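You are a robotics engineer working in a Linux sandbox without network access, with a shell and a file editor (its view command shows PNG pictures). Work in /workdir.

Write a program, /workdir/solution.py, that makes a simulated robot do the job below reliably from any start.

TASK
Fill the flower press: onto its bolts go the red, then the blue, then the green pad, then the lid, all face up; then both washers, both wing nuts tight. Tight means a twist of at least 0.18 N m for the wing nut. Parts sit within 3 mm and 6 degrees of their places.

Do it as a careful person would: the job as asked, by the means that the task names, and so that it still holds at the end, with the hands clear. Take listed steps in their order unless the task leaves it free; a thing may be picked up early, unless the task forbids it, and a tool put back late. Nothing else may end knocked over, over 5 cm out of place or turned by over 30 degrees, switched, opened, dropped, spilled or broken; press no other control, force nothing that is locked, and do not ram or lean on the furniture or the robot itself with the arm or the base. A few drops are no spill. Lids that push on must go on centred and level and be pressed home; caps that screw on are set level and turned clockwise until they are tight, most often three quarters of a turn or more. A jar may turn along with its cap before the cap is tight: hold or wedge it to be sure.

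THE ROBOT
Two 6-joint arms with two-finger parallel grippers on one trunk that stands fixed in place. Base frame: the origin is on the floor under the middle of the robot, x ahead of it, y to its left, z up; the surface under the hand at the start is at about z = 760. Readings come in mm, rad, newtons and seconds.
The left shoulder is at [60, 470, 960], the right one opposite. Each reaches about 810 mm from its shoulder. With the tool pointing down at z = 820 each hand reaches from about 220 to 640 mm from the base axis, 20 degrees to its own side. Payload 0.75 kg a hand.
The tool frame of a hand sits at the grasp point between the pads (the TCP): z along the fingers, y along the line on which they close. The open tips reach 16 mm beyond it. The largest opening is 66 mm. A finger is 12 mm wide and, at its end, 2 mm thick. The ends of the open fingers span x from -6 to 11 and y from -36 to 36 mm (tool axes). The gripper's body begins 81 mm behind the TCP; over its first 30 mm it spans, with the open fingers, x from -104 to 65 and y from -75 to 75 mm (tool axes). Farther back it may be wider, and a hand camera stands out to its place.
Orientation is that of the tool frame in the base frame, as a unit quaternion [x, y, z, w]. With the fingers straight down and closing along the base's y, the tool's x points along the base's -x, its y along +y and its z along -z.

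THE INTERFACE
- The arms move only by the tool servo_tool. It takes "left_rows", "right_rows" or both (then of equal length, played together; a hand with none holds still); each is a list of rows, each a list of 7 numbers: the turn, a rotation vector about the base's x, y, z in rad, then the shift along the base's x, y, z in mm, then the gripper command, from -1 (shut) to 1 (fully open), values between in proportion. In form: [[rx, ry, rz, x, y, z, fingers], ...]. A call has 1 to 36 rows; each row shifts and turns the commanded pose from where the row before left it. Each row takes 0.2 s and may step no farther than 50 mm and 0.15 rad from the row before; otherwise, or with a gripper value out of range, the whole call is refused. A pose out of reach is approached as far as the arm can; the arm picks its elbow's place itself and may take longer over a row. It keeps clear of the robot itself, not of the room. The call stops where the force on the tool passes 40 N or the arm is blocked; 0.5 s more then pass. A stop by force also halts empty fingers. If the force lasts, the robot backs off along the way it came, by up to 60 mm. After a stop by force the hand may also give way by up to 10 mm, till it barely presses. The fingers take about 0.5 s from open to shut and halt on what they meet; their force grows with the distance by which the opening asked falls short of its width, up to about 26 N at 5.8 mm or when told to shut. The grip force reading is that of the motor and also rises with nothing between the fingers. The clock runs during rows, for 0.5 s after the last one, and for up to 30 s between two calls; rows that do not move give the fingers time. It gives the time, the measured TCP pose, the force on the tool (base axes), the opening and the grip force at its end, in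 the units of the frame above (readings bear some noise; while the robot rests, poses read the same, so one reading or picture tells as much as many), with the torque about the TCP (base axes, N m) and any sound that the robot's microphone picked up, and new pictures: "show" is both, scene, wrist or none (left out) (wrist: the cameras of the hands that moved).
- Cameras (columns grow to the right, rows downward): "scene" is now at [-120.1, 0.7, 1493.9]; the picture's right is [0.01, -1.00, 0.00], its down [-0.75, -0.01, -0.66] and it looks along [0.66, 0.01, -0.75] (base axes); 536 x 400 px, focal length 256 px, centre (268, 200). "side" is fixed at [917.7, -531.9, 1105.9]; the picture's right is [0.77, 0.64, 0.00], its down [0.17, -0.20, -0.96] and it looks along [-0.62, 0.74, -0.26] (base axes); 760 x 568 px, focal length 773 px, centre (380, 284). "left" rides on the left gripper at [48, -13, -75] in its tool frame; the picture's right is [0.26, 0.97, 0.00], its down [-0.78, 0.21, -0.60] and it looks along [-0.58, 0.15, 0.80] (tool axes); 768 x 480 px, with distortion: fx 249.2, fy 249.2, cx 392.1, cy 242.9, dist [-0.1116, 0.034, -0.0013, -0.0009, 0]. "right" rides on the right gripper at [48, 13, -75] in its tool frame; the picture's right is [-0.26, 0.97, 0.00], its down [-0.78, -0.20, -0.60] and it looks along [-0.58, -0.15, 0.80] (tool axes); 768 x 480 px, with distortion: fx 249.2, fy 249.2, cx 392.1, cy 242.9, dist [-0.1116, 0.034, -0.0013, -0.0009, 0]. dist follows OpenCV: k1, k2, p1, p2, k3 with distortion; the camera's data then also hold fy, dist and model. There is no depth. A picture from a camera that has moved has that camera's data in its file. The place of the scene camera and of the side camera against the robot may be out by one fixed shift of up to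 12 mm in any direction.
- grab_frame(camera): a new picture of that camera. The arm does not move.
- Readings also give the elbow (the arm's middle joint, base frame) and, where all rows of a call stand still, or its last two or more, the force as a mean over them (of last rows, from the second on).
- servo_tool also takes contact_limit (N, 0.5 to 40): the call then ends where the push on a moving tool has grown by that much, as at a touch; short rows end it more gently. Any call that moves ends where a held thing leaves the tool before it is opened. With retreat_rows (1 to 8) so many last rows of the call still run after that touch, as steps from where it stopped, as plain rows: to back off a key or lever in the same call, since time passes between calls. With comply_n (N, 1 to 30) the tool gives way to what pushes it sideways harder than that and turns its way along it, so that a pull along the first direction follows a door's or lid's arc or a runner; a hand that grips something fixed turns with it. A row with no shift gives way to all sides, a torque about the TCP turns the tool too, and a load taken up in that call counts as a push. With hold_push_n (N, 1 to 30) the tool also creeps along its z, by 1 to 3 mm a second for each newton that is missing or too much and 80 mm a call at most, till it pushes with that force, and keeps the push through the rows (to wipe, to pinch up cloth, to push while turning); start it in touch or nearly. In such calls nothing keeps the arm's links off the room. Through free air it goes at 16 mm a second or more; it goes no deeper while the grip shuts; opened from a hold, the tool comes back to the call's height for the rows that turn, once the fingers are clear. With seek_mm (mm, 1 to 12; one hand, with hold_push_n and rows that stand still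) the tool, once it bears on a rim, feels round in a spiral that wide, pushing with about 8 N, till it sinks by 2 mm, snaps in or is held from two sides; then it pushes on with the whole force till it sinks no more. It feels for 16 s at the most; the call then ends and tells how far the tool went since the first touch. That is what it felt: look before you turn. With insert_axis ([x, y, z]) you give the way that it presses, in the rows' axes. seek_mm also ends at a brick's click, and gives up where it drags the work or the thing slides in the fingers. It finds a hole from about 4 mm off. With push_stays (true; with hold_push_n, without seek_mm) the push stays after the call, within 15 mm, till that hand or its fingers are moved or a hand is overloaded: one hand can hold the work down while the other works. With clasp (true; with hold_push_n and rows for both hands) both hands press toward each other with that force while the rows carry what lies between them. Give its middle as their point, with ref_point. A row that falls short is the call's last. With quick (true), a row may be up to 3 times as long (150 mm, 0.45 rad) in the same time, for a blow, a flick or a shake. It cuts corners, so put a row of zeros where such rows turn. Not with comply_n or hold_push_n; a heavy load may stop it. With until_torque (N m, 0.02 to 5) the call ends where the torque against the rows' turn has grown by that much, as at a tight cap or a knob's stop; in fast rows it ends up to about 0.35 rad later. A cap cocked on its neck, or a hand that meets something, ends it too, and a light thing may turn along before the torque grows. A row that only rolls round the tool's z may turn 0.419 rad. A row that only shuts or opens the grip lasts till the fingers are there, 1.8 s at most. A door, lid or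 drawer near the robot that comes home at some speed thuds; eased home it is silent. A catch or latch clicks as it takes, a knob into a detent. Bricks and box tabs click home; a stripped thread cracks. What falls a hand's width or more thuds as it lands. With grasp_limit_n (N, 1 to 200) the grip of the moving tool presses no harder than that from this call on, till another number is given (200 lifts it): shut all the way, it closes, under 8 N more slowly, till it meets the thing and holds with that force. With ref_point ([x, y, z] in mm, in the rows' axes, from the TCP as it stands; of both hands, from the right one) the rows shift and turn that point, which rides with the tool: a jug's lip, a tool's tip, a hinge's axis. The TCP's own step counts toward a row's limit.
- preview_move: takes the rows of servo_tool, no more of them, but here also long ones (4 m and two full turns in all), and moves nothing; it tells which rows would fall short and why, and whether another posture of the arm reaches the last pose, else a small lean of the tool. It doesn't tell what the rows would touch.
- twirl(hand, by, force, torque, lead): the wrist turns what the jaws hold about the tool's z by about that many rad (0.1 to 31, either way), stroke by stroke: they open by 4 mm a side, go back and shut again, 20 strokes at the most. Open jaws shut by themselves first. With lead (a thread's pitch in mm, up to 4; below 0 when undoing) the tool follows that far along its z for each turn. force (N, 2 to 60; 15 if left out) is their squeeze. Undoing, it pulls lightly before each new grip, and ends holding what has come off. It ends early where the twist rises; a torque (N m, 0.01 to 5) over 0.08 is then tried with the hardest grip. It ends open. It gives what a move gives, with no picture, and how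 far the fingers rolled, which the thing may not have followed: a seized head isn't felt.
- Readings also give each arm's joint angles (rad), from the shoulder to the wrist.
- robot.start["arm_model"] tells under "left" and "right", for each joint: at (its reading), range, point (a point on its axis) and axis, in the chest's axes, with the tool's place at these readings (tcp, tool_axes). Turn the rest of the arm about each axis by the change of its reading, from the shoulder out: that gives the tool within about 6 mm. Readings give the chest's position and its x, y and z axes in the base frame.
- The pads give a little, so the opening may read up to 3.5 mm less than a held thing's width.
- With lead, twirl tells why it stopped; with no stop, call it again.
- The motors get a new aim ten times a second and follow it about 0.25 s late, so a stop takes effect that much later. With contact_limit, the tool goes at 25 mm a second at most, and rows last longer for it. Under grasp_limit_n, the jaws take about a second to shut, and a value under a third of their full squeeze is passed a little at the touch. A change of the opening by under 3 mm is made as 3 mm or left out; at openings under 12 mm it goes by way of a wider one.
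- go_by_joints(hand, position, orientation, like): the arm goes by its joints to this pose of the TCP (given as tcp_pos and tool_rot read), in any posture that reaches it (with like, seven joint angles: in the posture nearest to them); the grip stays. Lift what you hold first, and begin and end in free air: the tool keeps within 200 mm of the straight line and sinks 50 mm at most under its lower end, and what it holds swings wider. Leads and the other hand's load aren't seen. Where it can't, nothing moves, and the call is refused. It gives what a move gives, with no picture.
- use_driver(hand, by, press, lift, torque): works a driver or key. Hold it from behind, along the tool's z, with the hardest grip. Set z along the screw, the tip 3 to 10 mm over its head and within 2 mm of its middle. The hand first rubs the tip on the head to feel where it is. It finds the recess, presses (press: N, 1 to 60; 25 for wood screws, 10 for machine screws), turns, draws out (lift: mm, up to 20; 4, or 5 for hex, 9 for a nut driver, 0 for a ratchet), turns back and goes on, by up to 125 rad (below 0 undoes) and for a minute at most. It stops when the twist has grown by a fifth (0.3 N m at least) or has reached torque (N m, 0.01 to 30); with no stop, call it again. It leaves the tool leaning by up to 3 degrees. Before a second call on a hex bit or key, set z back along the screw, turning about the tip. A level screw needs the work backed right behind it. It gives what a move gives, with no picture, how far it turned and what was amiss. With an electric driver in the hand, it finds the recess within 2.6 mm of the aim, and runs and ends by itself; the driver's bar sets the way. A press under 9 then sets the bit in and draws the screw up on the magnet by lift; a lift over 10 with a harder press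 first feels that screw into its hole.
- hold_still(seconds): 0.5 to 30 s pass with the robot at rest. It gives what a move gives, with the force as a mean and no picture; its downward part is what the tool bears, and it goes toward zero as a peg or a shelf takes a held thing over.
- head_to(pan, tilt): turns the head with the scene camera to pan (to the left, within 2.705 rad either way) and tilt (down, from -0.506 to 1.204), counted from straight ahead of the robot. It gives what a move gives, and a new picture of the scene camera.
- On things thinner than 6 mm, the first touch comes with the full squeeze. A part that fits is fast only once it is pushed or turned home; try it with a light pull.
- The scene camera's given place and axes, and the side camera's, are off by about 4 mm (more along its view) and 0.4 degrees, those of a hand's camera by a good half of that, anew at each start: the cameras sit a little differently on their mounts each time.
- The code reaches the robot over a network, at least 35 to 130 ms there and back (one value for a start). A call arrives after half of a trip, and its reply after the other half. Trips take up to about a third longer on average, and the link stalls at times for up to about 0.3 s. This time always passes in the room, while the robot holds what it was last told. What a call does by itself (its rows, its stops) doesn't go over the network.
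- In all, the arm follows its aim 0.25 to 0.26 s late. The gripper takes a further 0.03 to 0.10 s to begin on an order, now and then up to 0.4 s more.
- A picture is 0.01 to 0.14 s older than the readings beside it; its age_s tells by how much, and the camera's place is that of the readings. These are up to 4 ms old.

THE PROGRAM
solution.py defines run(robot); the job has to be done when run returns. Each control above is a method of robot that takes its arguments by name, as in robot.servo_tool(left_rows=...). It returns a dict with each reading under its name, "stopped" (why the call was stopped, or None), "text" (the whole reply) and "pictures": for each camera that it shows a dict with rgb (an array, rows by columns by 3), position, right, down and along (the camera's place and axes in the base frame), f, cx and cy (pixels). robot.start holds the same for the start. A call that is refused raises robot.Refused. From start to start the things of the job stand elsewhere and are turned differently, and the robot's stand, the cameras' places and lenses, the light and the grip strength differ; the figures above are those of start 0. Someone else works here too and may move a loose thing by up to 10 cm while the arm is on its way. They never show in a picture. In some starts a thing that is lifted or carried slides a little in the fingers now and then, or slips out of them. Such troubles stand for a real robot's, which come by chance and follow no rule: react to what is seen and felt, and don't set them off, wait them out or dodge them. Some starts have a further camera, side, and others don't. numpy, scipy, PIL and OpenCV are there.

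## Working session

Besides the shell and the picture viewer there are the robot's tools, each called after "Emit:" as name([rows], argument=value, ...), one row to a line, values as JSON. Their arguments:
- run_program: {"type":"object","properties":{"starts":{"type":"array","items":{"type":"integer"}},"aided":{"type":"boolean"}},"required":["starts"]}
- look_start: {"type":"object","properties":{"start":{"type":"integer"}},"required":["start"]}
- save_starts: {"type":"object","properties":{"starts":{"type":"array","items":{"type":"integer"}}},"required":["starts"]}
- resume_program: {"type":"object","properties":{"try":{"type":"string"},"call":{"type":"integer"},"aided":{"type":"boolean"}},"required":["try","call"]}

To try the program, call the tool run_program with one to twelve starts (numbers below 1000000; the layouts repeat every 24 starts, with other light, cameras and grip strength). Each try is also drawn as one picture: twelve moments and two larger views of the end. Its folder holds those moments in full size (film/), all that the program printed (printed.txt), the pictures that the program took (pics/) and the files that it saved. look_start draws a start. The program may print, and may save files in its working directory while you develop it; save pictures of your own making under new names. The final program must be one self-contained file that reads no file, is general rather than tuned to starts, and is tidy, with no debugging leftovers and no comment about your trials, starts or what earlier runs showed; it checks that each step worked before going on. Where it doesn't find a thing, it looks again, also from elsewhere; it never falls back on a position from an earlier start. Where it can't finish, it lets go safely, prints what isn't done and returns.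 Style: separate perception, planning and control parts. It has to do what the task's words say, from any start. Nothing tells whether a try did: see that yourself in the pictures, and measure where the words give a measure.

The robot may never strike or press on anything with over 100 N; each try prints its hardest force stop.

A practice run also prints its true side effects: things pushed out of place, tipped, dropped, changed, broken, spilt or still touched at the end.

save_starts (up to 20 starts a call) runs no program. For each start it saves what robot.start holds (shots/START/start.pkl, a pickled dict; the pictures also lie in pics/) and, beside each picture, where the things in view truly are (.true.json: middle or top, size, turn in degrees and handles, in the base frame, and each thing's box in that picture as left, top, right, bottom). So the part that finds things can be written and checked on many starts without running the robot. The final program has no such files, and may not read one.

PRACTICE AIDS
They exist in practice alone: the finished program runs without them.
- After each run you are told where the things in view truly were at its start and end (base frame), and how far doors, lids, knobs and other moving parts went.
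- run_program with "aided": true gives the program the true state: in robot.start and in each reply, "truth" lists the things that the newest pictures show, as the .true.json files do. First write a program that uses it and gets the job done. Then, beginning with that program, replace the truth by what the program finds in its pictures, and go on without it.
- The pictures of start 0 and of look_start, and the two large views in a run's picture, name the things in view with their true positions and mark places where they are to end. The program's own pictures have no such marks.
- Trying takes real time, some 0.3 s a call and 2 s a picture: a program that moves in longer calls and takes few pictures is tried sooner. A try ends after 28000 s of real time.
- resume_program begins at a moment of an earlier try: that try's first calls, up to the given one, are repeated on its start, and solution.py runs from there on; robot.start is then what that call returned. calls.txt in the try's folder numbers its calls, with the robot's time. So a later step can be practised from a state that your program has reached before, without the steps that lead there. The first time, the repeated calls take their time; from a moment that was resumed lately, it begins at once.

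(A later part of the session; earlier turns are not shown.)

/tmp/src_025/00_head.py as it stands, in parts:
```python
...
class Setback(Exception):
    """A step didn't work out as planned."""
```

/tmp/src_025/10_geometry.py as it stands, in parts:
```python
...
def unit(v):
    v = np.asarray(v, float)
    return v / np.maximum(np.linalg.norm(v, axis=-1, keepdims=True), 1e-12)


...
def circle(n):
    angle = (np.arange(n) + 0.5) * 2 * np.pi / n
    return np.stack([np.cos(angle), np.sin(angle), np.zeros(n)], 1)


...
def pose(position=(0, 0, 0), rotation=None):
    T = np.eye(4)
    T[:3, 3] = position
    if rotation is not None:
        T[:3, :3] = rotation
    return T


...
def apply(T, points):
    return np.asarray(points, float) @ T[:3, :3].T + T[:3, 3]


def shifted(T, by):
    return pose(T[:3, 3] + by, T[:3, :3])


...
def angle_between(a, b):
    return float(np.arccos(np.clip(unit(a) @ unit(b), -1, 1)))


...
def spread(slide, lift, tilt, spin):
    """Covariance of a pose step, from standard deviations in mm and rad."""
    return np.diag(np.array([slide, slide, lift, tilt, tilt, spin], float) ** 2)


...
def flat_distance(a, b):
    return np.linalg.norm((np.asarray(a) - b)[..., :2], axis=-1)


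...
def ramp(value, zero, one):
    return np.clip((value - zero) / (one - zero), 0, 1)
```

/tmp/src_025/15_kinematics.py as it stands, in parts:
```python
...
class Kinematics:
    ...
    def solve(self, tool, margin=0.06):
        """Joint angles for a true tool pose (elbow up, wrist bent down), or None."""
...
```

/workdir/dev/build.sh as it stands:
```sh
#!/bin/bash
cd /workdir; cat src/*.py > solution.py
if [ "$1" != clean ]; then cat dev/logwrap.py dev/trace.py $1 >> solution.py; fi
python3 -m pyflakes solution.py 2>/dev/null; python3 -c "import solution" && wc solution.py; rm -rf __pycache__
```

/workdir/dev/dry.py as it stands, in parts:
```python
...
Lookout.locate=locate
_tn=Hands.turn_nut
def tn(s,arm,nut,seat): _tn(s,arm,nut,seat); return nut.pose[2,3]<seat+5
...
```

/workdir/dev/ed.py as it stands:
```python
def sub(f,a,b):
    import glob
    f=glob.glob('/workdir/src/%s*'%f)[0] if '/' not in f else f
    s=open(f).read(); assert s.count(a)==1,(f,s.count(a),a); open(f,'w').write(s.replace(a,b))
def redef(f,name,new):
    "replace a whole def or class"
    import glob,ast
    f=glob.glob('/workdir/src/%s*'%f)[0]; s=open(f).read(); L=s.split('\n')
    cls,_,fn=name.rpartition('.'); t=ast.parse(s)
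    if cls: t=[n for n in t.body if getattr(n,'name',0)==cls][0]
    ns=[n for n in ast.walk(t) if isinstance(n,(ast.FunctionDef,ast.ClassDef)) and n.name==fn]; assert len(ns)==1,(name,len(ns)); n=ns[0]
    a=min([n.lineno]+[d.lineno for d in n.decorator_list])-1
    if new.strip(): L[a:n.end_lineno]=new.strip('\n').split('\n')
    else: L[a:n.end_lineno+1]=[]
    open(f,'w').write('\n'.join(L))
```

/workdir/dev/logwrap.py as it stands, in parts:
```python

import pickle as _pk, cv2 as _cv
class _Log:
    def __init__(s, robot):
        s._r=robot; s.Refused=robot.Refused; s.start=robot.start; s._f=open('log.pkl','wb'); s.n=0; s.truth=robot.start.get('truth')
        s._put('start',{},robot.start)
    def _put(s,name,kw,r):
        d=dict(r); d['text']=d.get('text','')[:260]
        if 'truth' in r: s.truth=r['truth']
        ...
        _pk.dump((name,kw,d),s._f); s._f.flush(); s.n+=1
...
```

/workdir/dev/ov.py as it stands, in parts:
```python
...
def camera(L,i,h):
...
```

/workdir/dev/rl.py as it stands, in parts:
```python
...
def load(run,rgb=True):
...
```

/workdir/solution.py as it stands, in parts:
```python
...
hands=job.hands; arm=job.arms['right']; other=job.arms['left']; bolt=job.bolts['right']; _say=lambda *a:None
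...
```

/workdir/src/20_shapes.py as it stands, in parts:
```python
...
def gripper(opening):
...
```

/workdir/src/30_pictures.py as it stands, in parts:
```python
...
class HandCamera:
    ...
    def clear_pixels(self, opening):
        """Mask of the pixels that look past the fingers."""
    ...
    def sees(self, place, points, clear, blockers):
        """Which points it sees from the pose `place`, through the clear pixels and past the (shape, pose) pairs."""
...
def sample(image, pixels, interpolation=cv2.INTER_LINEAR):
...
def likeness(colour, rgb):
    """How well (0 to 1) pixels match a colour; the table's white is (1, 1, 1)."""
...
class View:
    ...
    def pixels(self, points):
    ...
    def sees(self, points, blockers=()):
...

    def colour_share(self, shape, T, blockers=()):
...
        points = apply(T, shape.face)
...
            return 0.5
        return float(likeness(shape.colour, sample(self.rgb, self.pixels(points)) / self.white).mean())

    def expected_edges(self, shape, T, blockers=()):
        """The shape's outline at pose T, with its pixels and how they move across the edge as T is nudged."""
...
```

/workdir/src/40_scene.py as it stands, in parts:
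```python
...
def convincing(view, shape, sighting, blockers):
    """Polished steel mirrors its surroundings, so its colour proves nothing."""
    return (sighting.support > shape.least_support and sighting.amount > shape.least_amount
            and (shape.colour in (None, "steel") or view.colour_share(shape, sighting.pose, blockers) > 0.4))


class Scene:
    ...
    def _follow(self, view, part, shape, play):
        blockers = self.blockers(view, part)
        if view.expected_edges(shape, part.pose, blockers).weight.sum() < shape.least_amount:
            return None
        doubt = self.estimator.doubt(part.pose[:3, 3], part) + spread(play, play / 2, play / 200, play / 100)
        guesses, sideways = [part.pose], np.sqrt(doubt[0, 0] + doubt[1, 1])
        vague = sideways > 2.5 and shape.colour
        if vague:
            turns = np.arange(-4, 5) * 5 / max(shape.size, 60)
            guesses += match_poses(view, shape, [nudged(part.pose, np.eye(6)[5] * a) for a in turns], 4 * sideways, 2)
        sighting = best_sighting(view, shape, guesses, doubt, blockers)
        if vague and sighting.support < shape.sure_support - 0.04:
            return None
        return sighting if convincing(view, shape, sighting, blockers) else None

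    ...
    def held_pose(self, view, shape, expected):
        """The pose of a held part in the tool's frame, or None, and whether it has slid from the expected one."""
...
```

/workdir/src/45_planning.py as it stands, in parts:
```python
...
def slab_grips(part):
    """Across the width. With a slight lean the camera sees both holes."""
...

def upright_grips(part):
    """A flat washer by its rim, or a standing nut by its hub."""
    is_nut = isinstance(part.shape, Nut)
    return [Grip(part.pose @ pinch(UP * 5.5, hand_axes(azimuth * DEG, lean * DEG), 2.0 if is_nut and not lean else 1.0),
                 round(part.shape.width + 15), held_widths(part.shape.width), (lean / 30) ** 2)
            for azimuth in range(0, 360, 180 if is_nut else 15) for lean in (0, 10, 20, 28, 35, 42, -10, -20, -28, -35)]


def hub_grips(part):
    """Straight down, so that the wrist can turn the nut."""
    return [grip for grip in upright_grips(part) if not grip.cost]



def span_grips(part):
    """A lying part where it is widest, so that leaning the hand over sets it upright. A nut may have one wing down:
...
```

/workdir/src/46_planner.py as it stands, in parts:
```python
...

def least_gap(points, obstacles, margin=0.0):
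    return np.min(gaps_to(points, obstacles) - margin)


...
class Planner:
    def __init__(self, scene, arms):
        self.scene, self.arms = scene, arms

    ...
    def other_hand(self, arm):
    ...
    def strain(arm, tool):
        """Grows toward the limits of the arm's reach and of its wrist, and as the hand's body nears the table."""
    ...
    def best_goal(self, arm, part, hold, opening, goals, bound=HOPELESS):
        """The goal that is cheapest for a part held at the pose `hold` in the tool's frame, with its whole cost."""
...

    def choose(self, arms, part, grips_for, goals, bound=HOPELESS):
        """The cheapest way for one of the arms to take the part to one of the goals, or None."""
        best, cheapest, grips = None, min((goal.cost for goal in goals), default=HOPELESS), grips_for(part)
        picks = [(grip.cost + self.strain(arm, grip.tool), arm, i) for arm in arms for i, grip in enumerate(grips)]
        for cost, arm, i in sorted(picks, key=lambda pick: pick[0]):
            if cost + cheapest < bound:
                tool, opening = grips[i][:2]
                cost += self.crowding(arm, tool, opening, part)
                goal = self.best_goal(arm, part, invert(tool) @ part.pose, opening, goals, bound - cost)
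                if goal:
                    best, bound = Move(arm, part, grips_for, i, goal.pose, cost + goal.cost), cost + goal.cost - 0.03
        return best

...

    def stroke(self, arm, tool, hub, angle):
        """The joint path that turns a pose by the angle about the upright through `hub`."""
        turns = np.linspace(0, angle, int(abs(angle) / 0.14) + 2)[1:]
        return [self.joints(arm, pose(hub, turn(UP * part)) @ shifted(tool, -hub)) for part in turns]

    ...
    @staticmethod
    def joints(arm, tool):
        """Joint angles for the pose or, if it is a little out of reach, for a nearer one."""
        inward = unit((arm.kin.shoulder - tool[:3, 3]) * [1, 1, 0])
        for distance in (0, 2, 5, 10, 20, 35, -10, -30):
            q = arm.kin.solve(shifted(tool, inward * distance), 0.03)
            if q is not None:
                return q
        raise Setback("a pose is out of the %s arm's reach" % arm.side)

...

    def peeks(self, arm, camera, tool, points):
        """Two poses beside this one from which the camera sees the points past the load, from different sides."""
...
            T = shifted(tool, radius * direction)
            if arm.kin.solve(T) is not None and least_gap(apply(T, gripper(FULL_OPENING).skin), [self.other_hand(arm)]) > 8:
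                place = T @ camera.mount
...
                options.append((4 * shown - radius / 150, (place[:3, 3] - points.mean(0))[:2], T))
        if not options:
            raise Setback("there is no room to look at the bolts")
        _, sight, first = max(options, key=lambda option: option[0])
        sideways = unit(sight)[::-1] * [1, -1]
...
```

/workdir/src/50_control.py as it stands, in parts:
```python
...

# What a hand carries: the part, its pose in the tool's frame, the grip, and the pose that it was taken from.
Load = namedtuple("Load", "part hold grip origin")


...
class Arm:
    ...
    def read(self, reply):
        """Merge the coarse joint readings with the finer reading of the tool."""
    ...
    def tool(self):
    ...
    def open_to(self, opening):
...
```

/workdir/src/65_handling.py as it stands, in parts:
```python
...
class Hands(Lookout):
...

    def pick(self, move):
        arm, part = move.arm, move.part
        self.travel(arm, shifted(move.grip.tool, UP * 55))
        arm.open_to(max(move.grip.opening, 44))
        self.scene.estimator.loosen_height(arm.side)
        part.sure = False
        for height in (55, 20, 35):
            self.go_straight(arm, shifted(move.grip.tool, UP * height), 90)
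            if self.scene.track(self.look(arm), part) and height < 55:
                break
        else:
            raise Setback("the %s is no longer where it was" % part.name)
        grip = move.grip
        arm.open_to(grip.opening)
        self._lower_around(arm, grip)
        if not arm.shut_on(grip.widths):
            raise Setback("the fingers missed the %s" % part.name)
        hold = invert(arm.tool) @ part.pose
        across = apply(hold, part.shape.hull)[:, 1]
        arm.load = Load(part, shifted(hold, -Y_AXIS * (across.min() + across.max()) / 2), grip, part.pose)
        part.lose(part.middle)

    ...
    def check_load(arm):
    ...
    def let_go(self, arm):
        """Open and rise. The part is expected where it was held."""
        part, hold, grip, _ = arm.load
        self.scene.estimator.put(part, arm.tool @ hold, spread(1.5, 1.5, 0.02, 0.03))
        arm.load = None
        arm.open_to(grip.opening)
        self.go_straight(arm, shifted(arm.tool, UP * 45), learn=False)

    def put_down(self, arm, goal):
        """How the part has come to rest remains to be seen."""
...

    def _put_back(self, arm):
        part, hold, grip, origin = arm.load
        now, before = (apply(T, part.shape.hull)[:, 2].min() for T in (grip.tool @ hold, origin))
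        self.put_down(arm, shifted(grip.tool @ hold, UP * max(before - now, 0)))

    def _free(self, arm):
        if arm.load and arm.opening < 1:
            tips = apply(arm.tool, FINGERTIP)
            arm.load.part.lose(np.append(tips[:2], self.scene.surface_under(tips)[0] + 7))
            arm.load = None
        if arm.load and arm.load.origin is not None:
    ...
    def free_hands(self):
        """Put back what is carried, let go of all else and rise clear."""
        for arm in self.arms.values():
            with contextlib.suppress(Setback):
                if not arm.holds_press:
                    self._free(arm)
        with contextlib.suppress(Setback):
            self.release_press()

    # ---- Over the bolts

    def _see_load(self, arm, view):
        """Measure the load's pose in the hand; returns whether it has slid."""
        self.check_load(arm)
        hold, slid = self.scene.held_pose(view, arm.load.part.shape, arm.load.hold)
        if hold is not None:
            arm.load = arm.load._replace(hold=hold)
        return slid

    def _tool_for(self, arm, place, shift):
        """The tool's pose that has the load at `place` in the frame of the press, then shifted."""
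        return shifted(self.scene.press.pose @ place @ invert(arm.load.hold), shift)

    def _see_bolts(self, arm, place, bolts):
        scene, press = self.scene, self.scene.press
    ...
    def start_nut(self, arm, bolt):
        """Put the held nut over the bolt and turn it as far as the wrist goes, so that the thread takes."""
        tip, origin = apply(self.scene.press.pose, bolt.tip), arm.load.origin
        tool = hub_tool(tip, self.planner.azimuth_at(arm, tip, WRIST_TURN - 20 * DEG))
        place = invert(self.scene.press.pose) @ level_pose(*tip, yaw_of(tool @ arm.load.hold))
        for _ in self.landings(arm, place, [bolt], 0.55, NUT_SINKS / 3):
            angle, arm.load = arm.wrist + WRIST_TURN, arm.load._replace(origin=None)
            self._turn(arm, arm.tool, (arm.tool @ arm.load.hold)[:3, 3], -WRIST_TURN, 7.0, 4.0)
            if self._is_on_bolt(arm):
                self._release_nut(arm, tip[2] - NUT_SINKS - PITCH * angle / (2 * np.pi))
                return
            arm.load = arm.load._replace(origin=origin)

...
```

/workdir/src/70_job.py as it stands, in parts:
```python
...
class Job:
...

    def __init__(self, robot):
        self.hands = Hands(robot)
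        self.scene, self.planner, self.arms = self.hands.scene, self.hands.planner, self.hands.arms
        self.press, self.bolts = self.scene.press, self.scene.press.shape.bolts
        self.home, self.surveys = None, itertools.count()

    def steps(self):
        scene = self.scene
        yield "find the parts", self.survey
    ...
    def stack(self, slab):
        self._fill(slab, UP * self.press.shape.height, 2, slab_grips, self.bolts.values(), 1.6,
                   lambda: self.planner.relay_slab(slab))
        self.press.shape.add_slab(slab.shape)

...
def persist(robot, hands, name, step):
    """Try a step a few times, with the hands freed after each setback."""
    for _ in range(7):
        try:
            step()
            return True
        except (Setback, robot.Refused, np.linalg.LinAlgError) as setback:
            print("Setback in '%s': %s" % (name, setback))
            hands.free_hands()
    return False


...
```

```bash
cd /workdir; grep -n "^class \|least_support\|sure_support\|size\b.*=" src/20_shapes.py; sed -n '/^class Shape/,/^class Stand/p' src/20_shapes.py | head -150
```

```text
23:class Outline:
92:class Prism:
120:class Cylinder:
145:class Shape:
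147:    A picture has to bear out the share `least_support` of its edges; `sure_support` leaves no doubt."""
150:    size, least_support, sure_support = SLAB_LENGTH, 0.6, 0.78
184:class Slab(Shape):
207:class Bolt(Shape):
210:    size, least_support = 4 * BOLT_RADIUS, 0.4
237:class Press(Shape):
240:    least_support, sure_support = 0.45, 0.6
269:class Washer(Shape):
270:    colour, size, height = "brass", 2 * WASHER_RADIUS, WASHER_HEIGHT
274:    least_support, sure_support = 0.5, 0.7
285:class Nut(Shape):
288:    colour, size, height = "steel", 2 * WING[WING_TIP, 0], HUB_HEIGHT
291:    least_support, sure_support = 0.33, 0.48
316:class Rack(Shape):
319:    size = 410.0
331:class Stand(Shape):
348:class OpenFingers(Shape):
351:    size = FULL_OPENING
365:class Gripper(Shape):
368:    size = 240.0
386:@functools.lru_cache(maxsize=None)
391:class Sweep(Shape):
class Shape:
    """`solids` fill it, `middle` is where to look, and `face` holds points of its top that show its `colour`.
    A picture has to bear out the share `least_support` of its edges; `sure_support` leaves no doubt."""

    solids, middle, face, colour = (), None, None, None
    size, least_support, sure_support = SLAB_LENGTH, 0.6, 0.78

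    @property
    def small(self):
        return self.size < SLAB_WIDTH

    @property
    def hull(self):
        return np.vstack([solid.hull for solid in self.solids])

    def skin(self):
        return np.vstack([shell(solid) for solid in self.solids])

    def hides(self, eye, points):
        return np.any([solid.hides(eye, points) for solid in self.solids], 0)

    def gap(self, points):
        return np.min([solid.gap(points) for solid in self.solids], 0)

    def resting(self, yaw, tip=0.0, roll=0.0):
        """Its pose on the plane z = 0 with its middle over the origin: rolled about its axis, tipped over, turned."""
        R = turn(UP * yaw) @ turn(X_AXIS * tip) @ turn(UP * roll)
        return pose(-np.append(R[:2] @ self.middle, (self.hull @ R[2]).min()), R)

    def rests(self):
        """The ways in which it can lie on a level surface."""
        return [self.resting(yaw) for yaw in np.arange(0, 180, 3) * DEG]

    def freedom(self, T):
        """Covariance of a pose that was matched as resting at T."""
        return spread(3, 0.15, 0.002, 0.1)


class Slab(Shape):
    """A pad, with a paper window in a coloured frame, or the wooden lid."""

    def __init__(self, colour):
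        self.colour, self.paper = colour, colour != "wood"
        self.height = PAD_HEIGHT if self.paper else LID_HEIGHT
        self.solids = [Prism.board(SLAB_LENGTH, SLAB_WIDTH, 0, self.height)]
        self.middle = UP * self.height
        along = (-84, -78, -72, 72, 78, 84) if self.paper else np.linspace(-84, 84, 15)
        self.face = np.array([(x, y, self.height) for x in along for y in (-19, -11, 11, 19)])

    def outline(self, eye):
        out = Outline()
        out.prism(eye, self.solids[0], 4.0, 1.0, "side")
        for x in (-BOLT_X, BOLT_X):
            out.arc(self.middle + X_AXIS * x, HOLE_RADIUS, ANY, 1.0, "hole")
        if self.paper:
            window = Prism.board(PAPER_LENGTH, PAPER_WIDTH, self.height, self.height + 1)
            for a, b, normal in zip(window.corners, np.roll(window.corners, -1, 0), window.normals[2:]):
                out.line(a, b, 4.0, normal, BRIGHT_INSIDE, 1.0, "paper")
        return out.done()


class Bolt(Shape):
    """One bolt, in the frame of the press; it is bare from the height `seat` up."""

    size, least_support = 4 * BOLT_RADIUS, 0.4

    def __init__(self, x):
        self.foot, self.seat, self.washer = X_AXIS * x, BASE_HEIGHT, None
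        self.tip = self.foot + UP * BOLT_TOP
        self.solids = [Cylinder(self.foot, BOLT_RADIUS, BOLT_TOP)]

    def add_washer(self):
        self.washer = Cylinder(self.foot + UP * self.seat, WASHER_RADIUS, WASHER_HEIGHT)
        self.solids.append(self.washer)
        self.seat += WASHER_HEIGHT

    def add_nut(self):
        self.solids.append(Cylinder(self.foot + UP * self.seat, *WING.max(0)))

    def trace(self, out, eye):
        out.cylinder_sides(eye, self.foot, BOLT_RADIUS, self.seat + 1, BOLT_TOP - 1, "bolt")
        out.arc(self.tip - UP * 0.3, BOLT_RADIUS - 0.3, ANY, 1.0, "tip", lambda radial: radial @ (eye - self.foot) < 0)
        if self.washer:
            out.ring(eye, self.washer, WASHER_BORE)
        return out

    def outline(self, eye):
        out = self.trace(Outline(), eye).done()
        return out.select((out.part == "tip") | ~self.hides(eye, out.point))


class Press(Shape):
    """The base with its bolts and all that is on them so far; `height` is that of the stack."""

    least_support, sure_support = 0.45, 0.6

    def __init__(self):
        self.bolts = {"left": Bolt(BOLT_X), "right": Bolt(-BOLT_X)}
        self._set_top(Slab("wood"), BASE_HEIGHT)

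    def _set_top(self, slab, height):
        self.height, self.colour, self.middle = height, slab.colour, UP * height
        self.face = slab.face + UP * (height - slab.height)
        self.stack = Prism.board(SLAB_LENGTH, SLAB_WIDTH, 0, height)
        for bolt in self.bolts.values():
            bolt.seat = height

    def add_slab(self, slab):
        self._set_top(slab, self.height + slab.height)

    @property
    def solids(self):
        return [self.stack] + [solid for bolt in self.bolts.values() for solid in bolt.solids]

    def outline(self, eye):
        out = Outline()
        out.prism(eye, self.stack, 4.0, 1.0, "side")
        for bolt in self.bolts.values():
            if not bolt.washer:
                bolt.trace(out, eye)
        return out.done()


class Washer(Shape):
    colour, size, height = "brass", 2 * WASHER_RADIUS, WASHER_HEIGHT
    solids = [Cylinder(UP * 0, WASHER_RADIUS, WASHER_HEIGHT)]
    middle, waist, width = UP * WASHER_HEIGHT, UP * WASHER_HEIGHT / 2, 2 * WASHER_RADIUS
    face = middle + circle(12) * (WASHER_RADIUS + WASHER_BORE) / 2
    least_support, sure_support = 0.5, 0.7

    def outline(self, eye):
        out = Outline()
        out.ring(eye, self.solids[0], WASHER_BORE)
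        return out.done()

    def rests(self):
        return [np.eye(4)] + [self.resting(yaw, np.pi / 2) for yaw in np.arange(0, 180, 15) * DEG]


class Nut(Shape):
    """The wings spread along x."""

    colour, size, height = "steel", 2 * WING[WING_TIP, 0], HUB_HEIGHT
    middle, waist, width = UP * 8.0, UP * WING[WING_TIP, 1], 2 * HUB_RADIUS
    face = np.array([(x * side, 0, z) for side in (-1, 1) for x, z in ((2, 4), (8, 6), (11, 10), (13, 14))], float)
    least_support, sure_support = 0.33, 0.48
    solids = [Cylinder(UP * 0, HUB_RADIUS, HUB_HEIGHT)] + [
        Prism(np.insert(WING * [side, 1], 1, -WING_THICKNESS / 2, 1), Y_AXIS * WING_THICKNESS) for side in (-1, 1)]
```

```bash
cd /workdir; cat > /tmp/e1.py <<'EOF'
exec(open('/workdir/dev/ed.py').read())
# 1 peeks
redef('46','Planner.peeks','''
    def peeks(self, arm, camera, tool, points):
        """Two poses beside this one from which the camera sees the points past the load, from different sides."""
        clear, shape, options = camera.clear_pixels(arm.opening), arm.load.part.shape, []
        for radius, direction in itertools.product((20, 35, 50) if shape.small else (20, 35, 50, 70, 95, 120), circle(16)):
            T = shifted(tool, radius * direction)
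            if arm.kin.solve(T) is not None and least_gap(apply(T, gripper(FULL_OPENING).skin), [self.other_hand(arm)]) > 8:
                place = T @ camera.mount
                shown = camera.sees(place, points, clear, [(shape, T @ arm.load.hold)]).mean()
                options.append((4 * shown - radius / 150, (place[:3, 3] - points.mean(0))[:2], T))
        if not options:
            raise Setback("there is no room to look at the bolts")
        _, sight, first = max(options, key=lambda option: option[0])
        sideways = unit(sight)[::-1] * [1, -1]
        return [max(options, key=lambda option: option[0] + min(abs(option[1] @ sideways) / 60, 1))[2], first]
''')
# 2 tracking
redef('30','View.colour_share','''
    def colour_share(self, shape, T, blockers=()):
        """How much of the shape's face has its colour. What is seen at a flat angle shines and doesn't count."""
        points = apply(T, shape.face)
        points = points[self.sees(points, blockers) & (unit(self.eye - points)[:, 2] > 0.5)]
        if len(points) < 6:
            return 0.5
        return float(likeness(shape.colour, sample(self.rgb, self.pixels(points)) / self.white).mean())
''')
sub('20','''    @property
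    def hull(self):
        return np.vstack([solid.hull''','''    @property
    def least_amount(self):
        """How many edge points have to be in view to go by."""
        return min(self.size / 4, 30)

    @property
    def hull(self):
        return np.vstack([solid.hull''')
sub('40','sighting.amount > 0.25 * shape.size','sighting.amount > shape.least_amount')
sub('40','.weight.sum() < 0.25 * shape.size','.weight.sum() < shape.least_amount')
EOF
python3 /tmp/e1.py; grep -n "peek\|Bolt\|held_pose\|touch_down\|depth_on\|!!" runs/025_start26/trace.txt | awk '$2>225 && $2<335' | cut -c1-170 | head -60
```

```text
81: 229   472 _touch_down -> landing [ 0.15 -0.4 ] miss [ 1.62 -0.82  8.98 -0.32 -0.42  0.17] F[ 2.1 -1.  -1. ]
82: 231   473 held_pose -> [ 0.   -0.01  0.02  0.21  0.   -0.05] False
83: 231   473 depth_on -> 8.5
92: 252   514 held_pose -> [ 2.28 -0.16  2.03 -0.1   2.79 -0.08] False
94: 252   514 _follow -> press Bolt None
95: 252   514 _follow -> press Bolt 0.51 n8 d[ 1.08 -1.76 -0.66  0.15  0.05  0.34]
96: 255   519 held_pose -> [-0.01 -0.05  0.16 -0.01  0.04  0.04] False
98: 255   519 _follow -> press Bolt 0.47 n10 d[-0.6   0.24 -0.04 -0.01 -0.02  0.26]
99: 255   519 _follow -> press Bolt None
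100: 260   531 _touch_down -> landing [0.04 0.51] miss [-0.87 -0.8  -0.26 -0.4  -0.    0.54] F[-0.8 -1.7  0.7]
101: 262   532 held_pose -> [ 0.12 -0.02  0.07  0.04  0.36 -0.03] False
102: 262   532 depth_on -> -0.1
103: 274   551 _touch_down -> landing [-0.   -0.12] miss [ 0.46  0.21 -0.14 -0.61  0.5  -0.04] F[1.5 1.5 1.9]
104: 276   552 held_pose -> [ 0.16  0.02 -0.04 -0.03  0.64  0.05] False
105: 276   552 depth_on -> -0.1
106: 283   564 _touch_down -> landing [-0.53 -0.49] miss [ 0.84  0.89  2.47 -0.14  0.22 -0.09] F[1.5 1.3 0.2]
107: 285   565 held_pose -> [-0.25 -0.01 -0.11 -0.02 -0.84  0.08] False
108: 285   565 depth_on -> 1.0
109: 293   578 _touch_down -> landing [ 0.2  -0.55] miss [-0.52 -0.2  -0.03 -0.14  0.13  0.13] F[-0.7 -0.7  2.8]
110: 295   579 held_pose -> [-0.02  0.01  0.03 -0.05  0.09  0.03] False
111: 295   579 depth_on -> -0.1
112: 300   586 held_pose -> [ 0.02 -0.02  0.03  0.05  0.04 -0.02] False
114: 300   586 _follow -> press Bolt 0.48 n5 d[ 0.52 -0.13 -0.18 -0.05  0.01 -0.19]
115: 300   586 _follow -> press Bolt None
116: 303   591 held_pose -> [ 0.    0.01 -0.01  0.   -0.   -0.02] False
118: 303   591 _follow -> press Bolt None
119: 303   591 _follow -> press Bolt None
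120: 303   591 !! Setback in 'put the lid on': the press is no longer where it was
```

```bash
cd /workdir; cat > /tmp/e2.py <<'EOF'
exec(open('/workdir/dev/ed.py').read())
# 3 load
sub('50','''# What a hand carries: the part, its pose in the tool's frame, the grip, and the pose that it was taken from.
Load = namedtuple("Load", "part hold grip origin")
''','''
class Load:
    """What a hand carries. `hold` is the part's pose in the tool's frame, and `expected` the one in which it was gripped
    or to which it has slid. `origin` is the pose that it was taken from, or None if it can't be put back there."""

    def __init__(self, part, hold, grip, origin):
        self.part, self.hold, self.expected, self.grip, self.origin = part, hold, hold, grip, origin
''')
sub('65','''        part, hold, grip, _ = arm.load
        self.scene.estimator.put(part, arm.tool @ hold, spread(1.5, 1.5, 0.02, 0.03))
        arm.load = None
        arm.open_to(grip.opening)
''','''        load, arm.load = arm.load, None
        self.scene.estimator.put(load.part, arm.tool @ load.hold, spread(1.5, 1.5, 0.02, 0.03))
        arm.open_to(load.grip.opening)
''')
redef('65','Hands._put_back','''
    def _put_back(self, arm):
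        """Set the load down as it lay or, if the hand can't do that, as the hand stood."""
        load = arm.load
        if self.planner.best_goal(arm, load.part, load.hold, load.grip.opening, [Goal(load.origin, 0)]):
            self.put_down(arm, load.origin)
        else:
            now, before = (apply(T, load.part.shape.hull)[:, 2].min() for T in (load.grip.tool @ load.hold, load.origin))
            self.put_down(arm, shifted(load.grip.tool @ load.hold, UP * max(before - now, 0)))
''')
redef('65','Hands._see_load','''
    def _see_load(self, arm, view):
        """Measure the load's pose in the hand; returns whether it has slid."""
        self.check_load(arm)
        load = arm.load
        hold, slid = self.scene.held_pose(view, load.part.shape, load.expected)
        if hold is not None:
            load.hold, load.expected = hold, hold if slid else load.expected
        tipped = angle_between((load.grip.tool @ load.hold)[:3, 2], load.origin[:3, 2])
        if tipped > (7 if load.part in self.scene.nuts else 15) * DEG:
            raise Setback("the %s has tipped in the fingers" % load.part.name)
        return slid
''')
sub('46','''    def joints(arm, tool):
        """Joint angles for the pose or, if it is a little out of reach, for a nearer one."""''','''    def joints(arm, tool, leeway=(0, 2, 5, 10, 20, 35, -10, -30)):
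        """Joint angles for the pose or, if it is out of reach, for one that is nearer by some of the leeway."""''')
sub('46','for distance in (0, 2, 5, 10, 20, 35, -10, -30):','for distance in leeway:')
sub('46','@ shifted(tool, -hub)) for part in turns]','@ shifted(tool, -hub), [0]) for part in turns]')
sub('65','''hub, angle)
        for piece in''','''hub, angle)
        arm.load.origin = None
        for piece in''')
sub('65','''            angle, arm.load = arm.wrist + WRIST_TURN, arm.load._replace(origin=None)
''','''            angle = arm.wrist + WRIST_TURN
''')
sub('65','arm.load = arm.load._replace(origin=origin)','arm.load.origin = origin')
# 4 failures
sub('46','''def least_gap(points''','''# A move as it was tried: which way the fingers pointed, and the point where the part was to go.
Attempt = namedtuple("Attempt", "arm part direction target")


def least_gap(points''')
sub('46','self.scene, self.arms = scene, arms','self.scene, self.arms, self.failures = scene, arms, []')
sub('46','''    def choose(self, arms, part''','''    def _distrust(self, arm, part, grip, goals):
        """Grows with each failed attempt of this kind, so that the next one is made another way."""
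        return 0.7 * sum(failure.arm is arm and failure.part is part and failure.direction @ grip.tool[:3, 2] > 0.99
                         and any(flat_distance(failure.target, goal.pose[:3, 3]) < 25 for goal in goals)
                         for failure in self.failures) ** 2

    def choose(self, arms, part''')
sub('46','''        picks = [(grip.cost + self.strain(arm, grip.tool), arm, i) for arm in arms for i, grip in enumerate(grips)]
''','''        picks = [(grip.cost + self.strain(arm, grip.tool) + self._distrust(arm, part, grip, goals), arm, i)
                 for arm in arms for i, grip in enumerate(grips)]
''')
sub('65','''    def pick(self, move):
        arm, part = move.arm, move.part
''','''    def __init__(self, robot):
        super().__init__(robot)
        self.attempt = None

    def pick(self, move):
        arm, part = move.arm, move.part
        self.attempt = Attempt(arm, part, move.grip.tool[:3, 2], move.goal[:3, 3])
''')
sub('65','''    # ---- Over the bolts
''','''    def recover(self):
        """After a setback: note what has failed, and free the hands."""
        if self.attempt:
            self.planner.failures.append(self.attempt)
        self.attempt = None
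        self.free_hands()

    # ---- Over the bolts
''')
sub('70','''setback))
            hands.free_hands()''','''setback))
            hands.recover()''')
sub('45','''def upright_grips(part):''','''def stacking_grips(part):
    """For a slab that is to go over the bolts: from a hand that leans far, it hides them."""
    return [grip._replace(cost=grip.cost + 5 * ramp(-grip.tool[2, 0], np.sin(30 * DEG), np.sin(38 * DEG)))
            for grip in slab_grips(part)]


def upright_grips(part):''')
sub('45','''if not grip.cost]



def''','''if not grip.cost]


def''')
sub('70','2, slab_grips, self.bolts','2, stacking_grips, self.bolts')
EOF
python3 /tmp/e2.py; dev/build.sh; cat dev/core.py | head -20
sed -i 's/^_tn=Hands.turn_nut/Hands._is_on_bolt=lambda *a:True\n_pd=Hands.put_down\ndef pd(s,arm,goal):\n    part=arm.load.part; _pd(s,arm,goal); s.scene.estimator.put(part,goal,spread(1,1,.01,.01))\nHands.put_down=pd\n_tn=Hands.turn_nut/' dev/dry.py
export OMP_NUM_THREADS=1 OPENBLAS_NUM_THREADS=1; (timeout 500 python3 dev/dry.py 0 1 2 3 8 > /tmp/d1.txt 2>&1 & timeout 500 python3 dev/dry.py 0 12 15 20 22 > /tmp/d2.txt 2>&1; wait); cat /tmp/d1.txt /tmp/d2.txt
```

```text
  2672  15233 131575 solution.py
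import sys,time,glob,pickle; sys.path.insert(0,'/workdir/dev')
from rl import *
for _f in sorted(glob.glob('/workdir/src/*.py')): exec(compile(open(_f).read(),_f,'exec'))
np.set_printoptions(precision=2,suppress=True,linewidth=200)
cv2.setNumThreads(1)
class Fake:
    def __init__(s,d): s.start=d
class Replay:
    def __init__(s,run):
        s.L=load(run,False); s.moving=run.startswith('011'); st=s.L[0][2]
        for p in st['pictures'].values(): dec(p)
        s.arms={h:Arm(Fake(st),h,None) for h in SIDES}; s.cams={h:HandCamera(st,h) for h in SIDES}
        s.est=Estimator({h:a.kin for h,a in s.arms.items()},s.cams)
        s.idx=[i for i,(n,k,d) in enumerate(s.L) if i and set(d['pictures'])&set(SIDES)]
    def fix(s,a,i,k):
        if i==k or not s.moving: return
        p=s.L[i][2]['pictures'][a.side]; C=pose(p['position'],Rotation.from_matrix(np.array([p['right'],p['down'],p['along']]).T).as_matrix())
        mv=step_between(a.kin.read_tool(a.q)@HandCamera(s.L[0][2],a.side).mount,C); w=1/np.array([.15]*3+[.001]*3)
        J=a.kin.jacobian(a.q,C[:3,3])*w[:,None]; a.q=a.q+.75*np.linalg.solve(J.T@J+np.eye(6)/.0015**2,J.T@(mv*w))
    def view(s,i):
1 12s [204, 2196, 67] L:wis 1.1 l-35/45 t10>487,256 | R:wis 1.4 l-35/45 t10>466,-163 | L:prp 1.6 l-20/-20 t0>448,1 | R:prp 1.7 l-30/-30 t0>460,51 | R:prp 0.8 l38/38 t0>460,101
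2 15s [223, 2386, 72] R:lis 3.4 l30/30 | L:wia 12.7 l48/48 t90>536,205 | L:wis 2.4 l-25/46 t19>529,209 | R:wis 2.1 l-25/46 t19>443,-200 | L:prp 1.7 l-30/-30 t0>492,-48 | R:prp 1.7 l-30/-30 t0>492,42 | L:prp 0.7 l38/38 t0>492,62
3 15s [220, 2372, 72] L:lis 2.6 l30/30 | L:wau 1.3 l-28/-28 | L:wis 8.0 l-20/-20 t90>480,250 | L:wis 1.1 l-35/45 t10>481,259 | R:wis 2.4 l-25/46 t19>446,-146 | L:prp 1.7 l-20/-20 t0>442,2 | R:prp 1.8 l-30/-30 t0>442,82 | R:prp 0.9 l38/38 t0>442,112
8 12s [223, 2416, 72] R:lis 2.6 l30/30 | L:wia 11.2 l-25/-25 t90>371,156 | L:wis 1.3 l-35/45 t10>377,159 | R:wiu 0.2 l0/0 t0>520,-207 | L:prp 1.5 l-30/-30 t0>485,-34 | R:prp 1.8 l-30/-30 t0>485,46 | L:prp 0.7 l38/38 t0>497,56
12 11s [194, 2083, 64] L:lis 3.9 l25/25 | L:wis 3.3 l-15/48 t27>470,252 | R:wis 2.6 l-25/46 t19>309,-157 | L:prp 1.5 l-20/-20 t0>439,10 | R:prp 1.8 l-30/-30 t0>439,90
15 13s [221, 2445, 72] L:wis 3.5 l40/-40 t10>378,169 | R:wis 1.3 l-35/45 t10>430,-202 | L:prp 1.7 l-30/-30 t0>495,-38 | R:prp 1.9 l-30/-30 t0>495,52 | L:prp 0.6 l38/38 t0>519,52
20 15s [220, 2328, 72] L:lis 2.0 l30/30 | L:wia 7.4 l10/10 t90>519,187 | L:wis 1.3 l-35/45 t10>523,196 | R:wis 2.2 l-25/46 t19>452,-146 | L:prp 1.6 l-20/-20 t0>430,22 | R:prp 1.8 l-30/-30 t0>442,82 | R:prp 0.9 l38/38 t0>442,112
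22 13s [219, 2301, 72] L:wis 4.9 l-10/53 t27>353,215 | R:wis 1.4 l-35/45 t10>463,-166 | L:prp 1.6 l-20/-20 t0>439,15 | R:prp 1.8 l-30/-30 t0>451,75 | R:prp 0.9 l38/38 t0>463,115
```

```bash
cd /workdir; dev/build.sh; rm -rf /tmp/src_033; cp -r src /tmp/src_033; df -h /workdir | tail -1; du -sh runs
```

```text
  2672  15233 131575 solution.py
/dev/vda        252G  4.9G   77G   7% /
2.8G	runs
```

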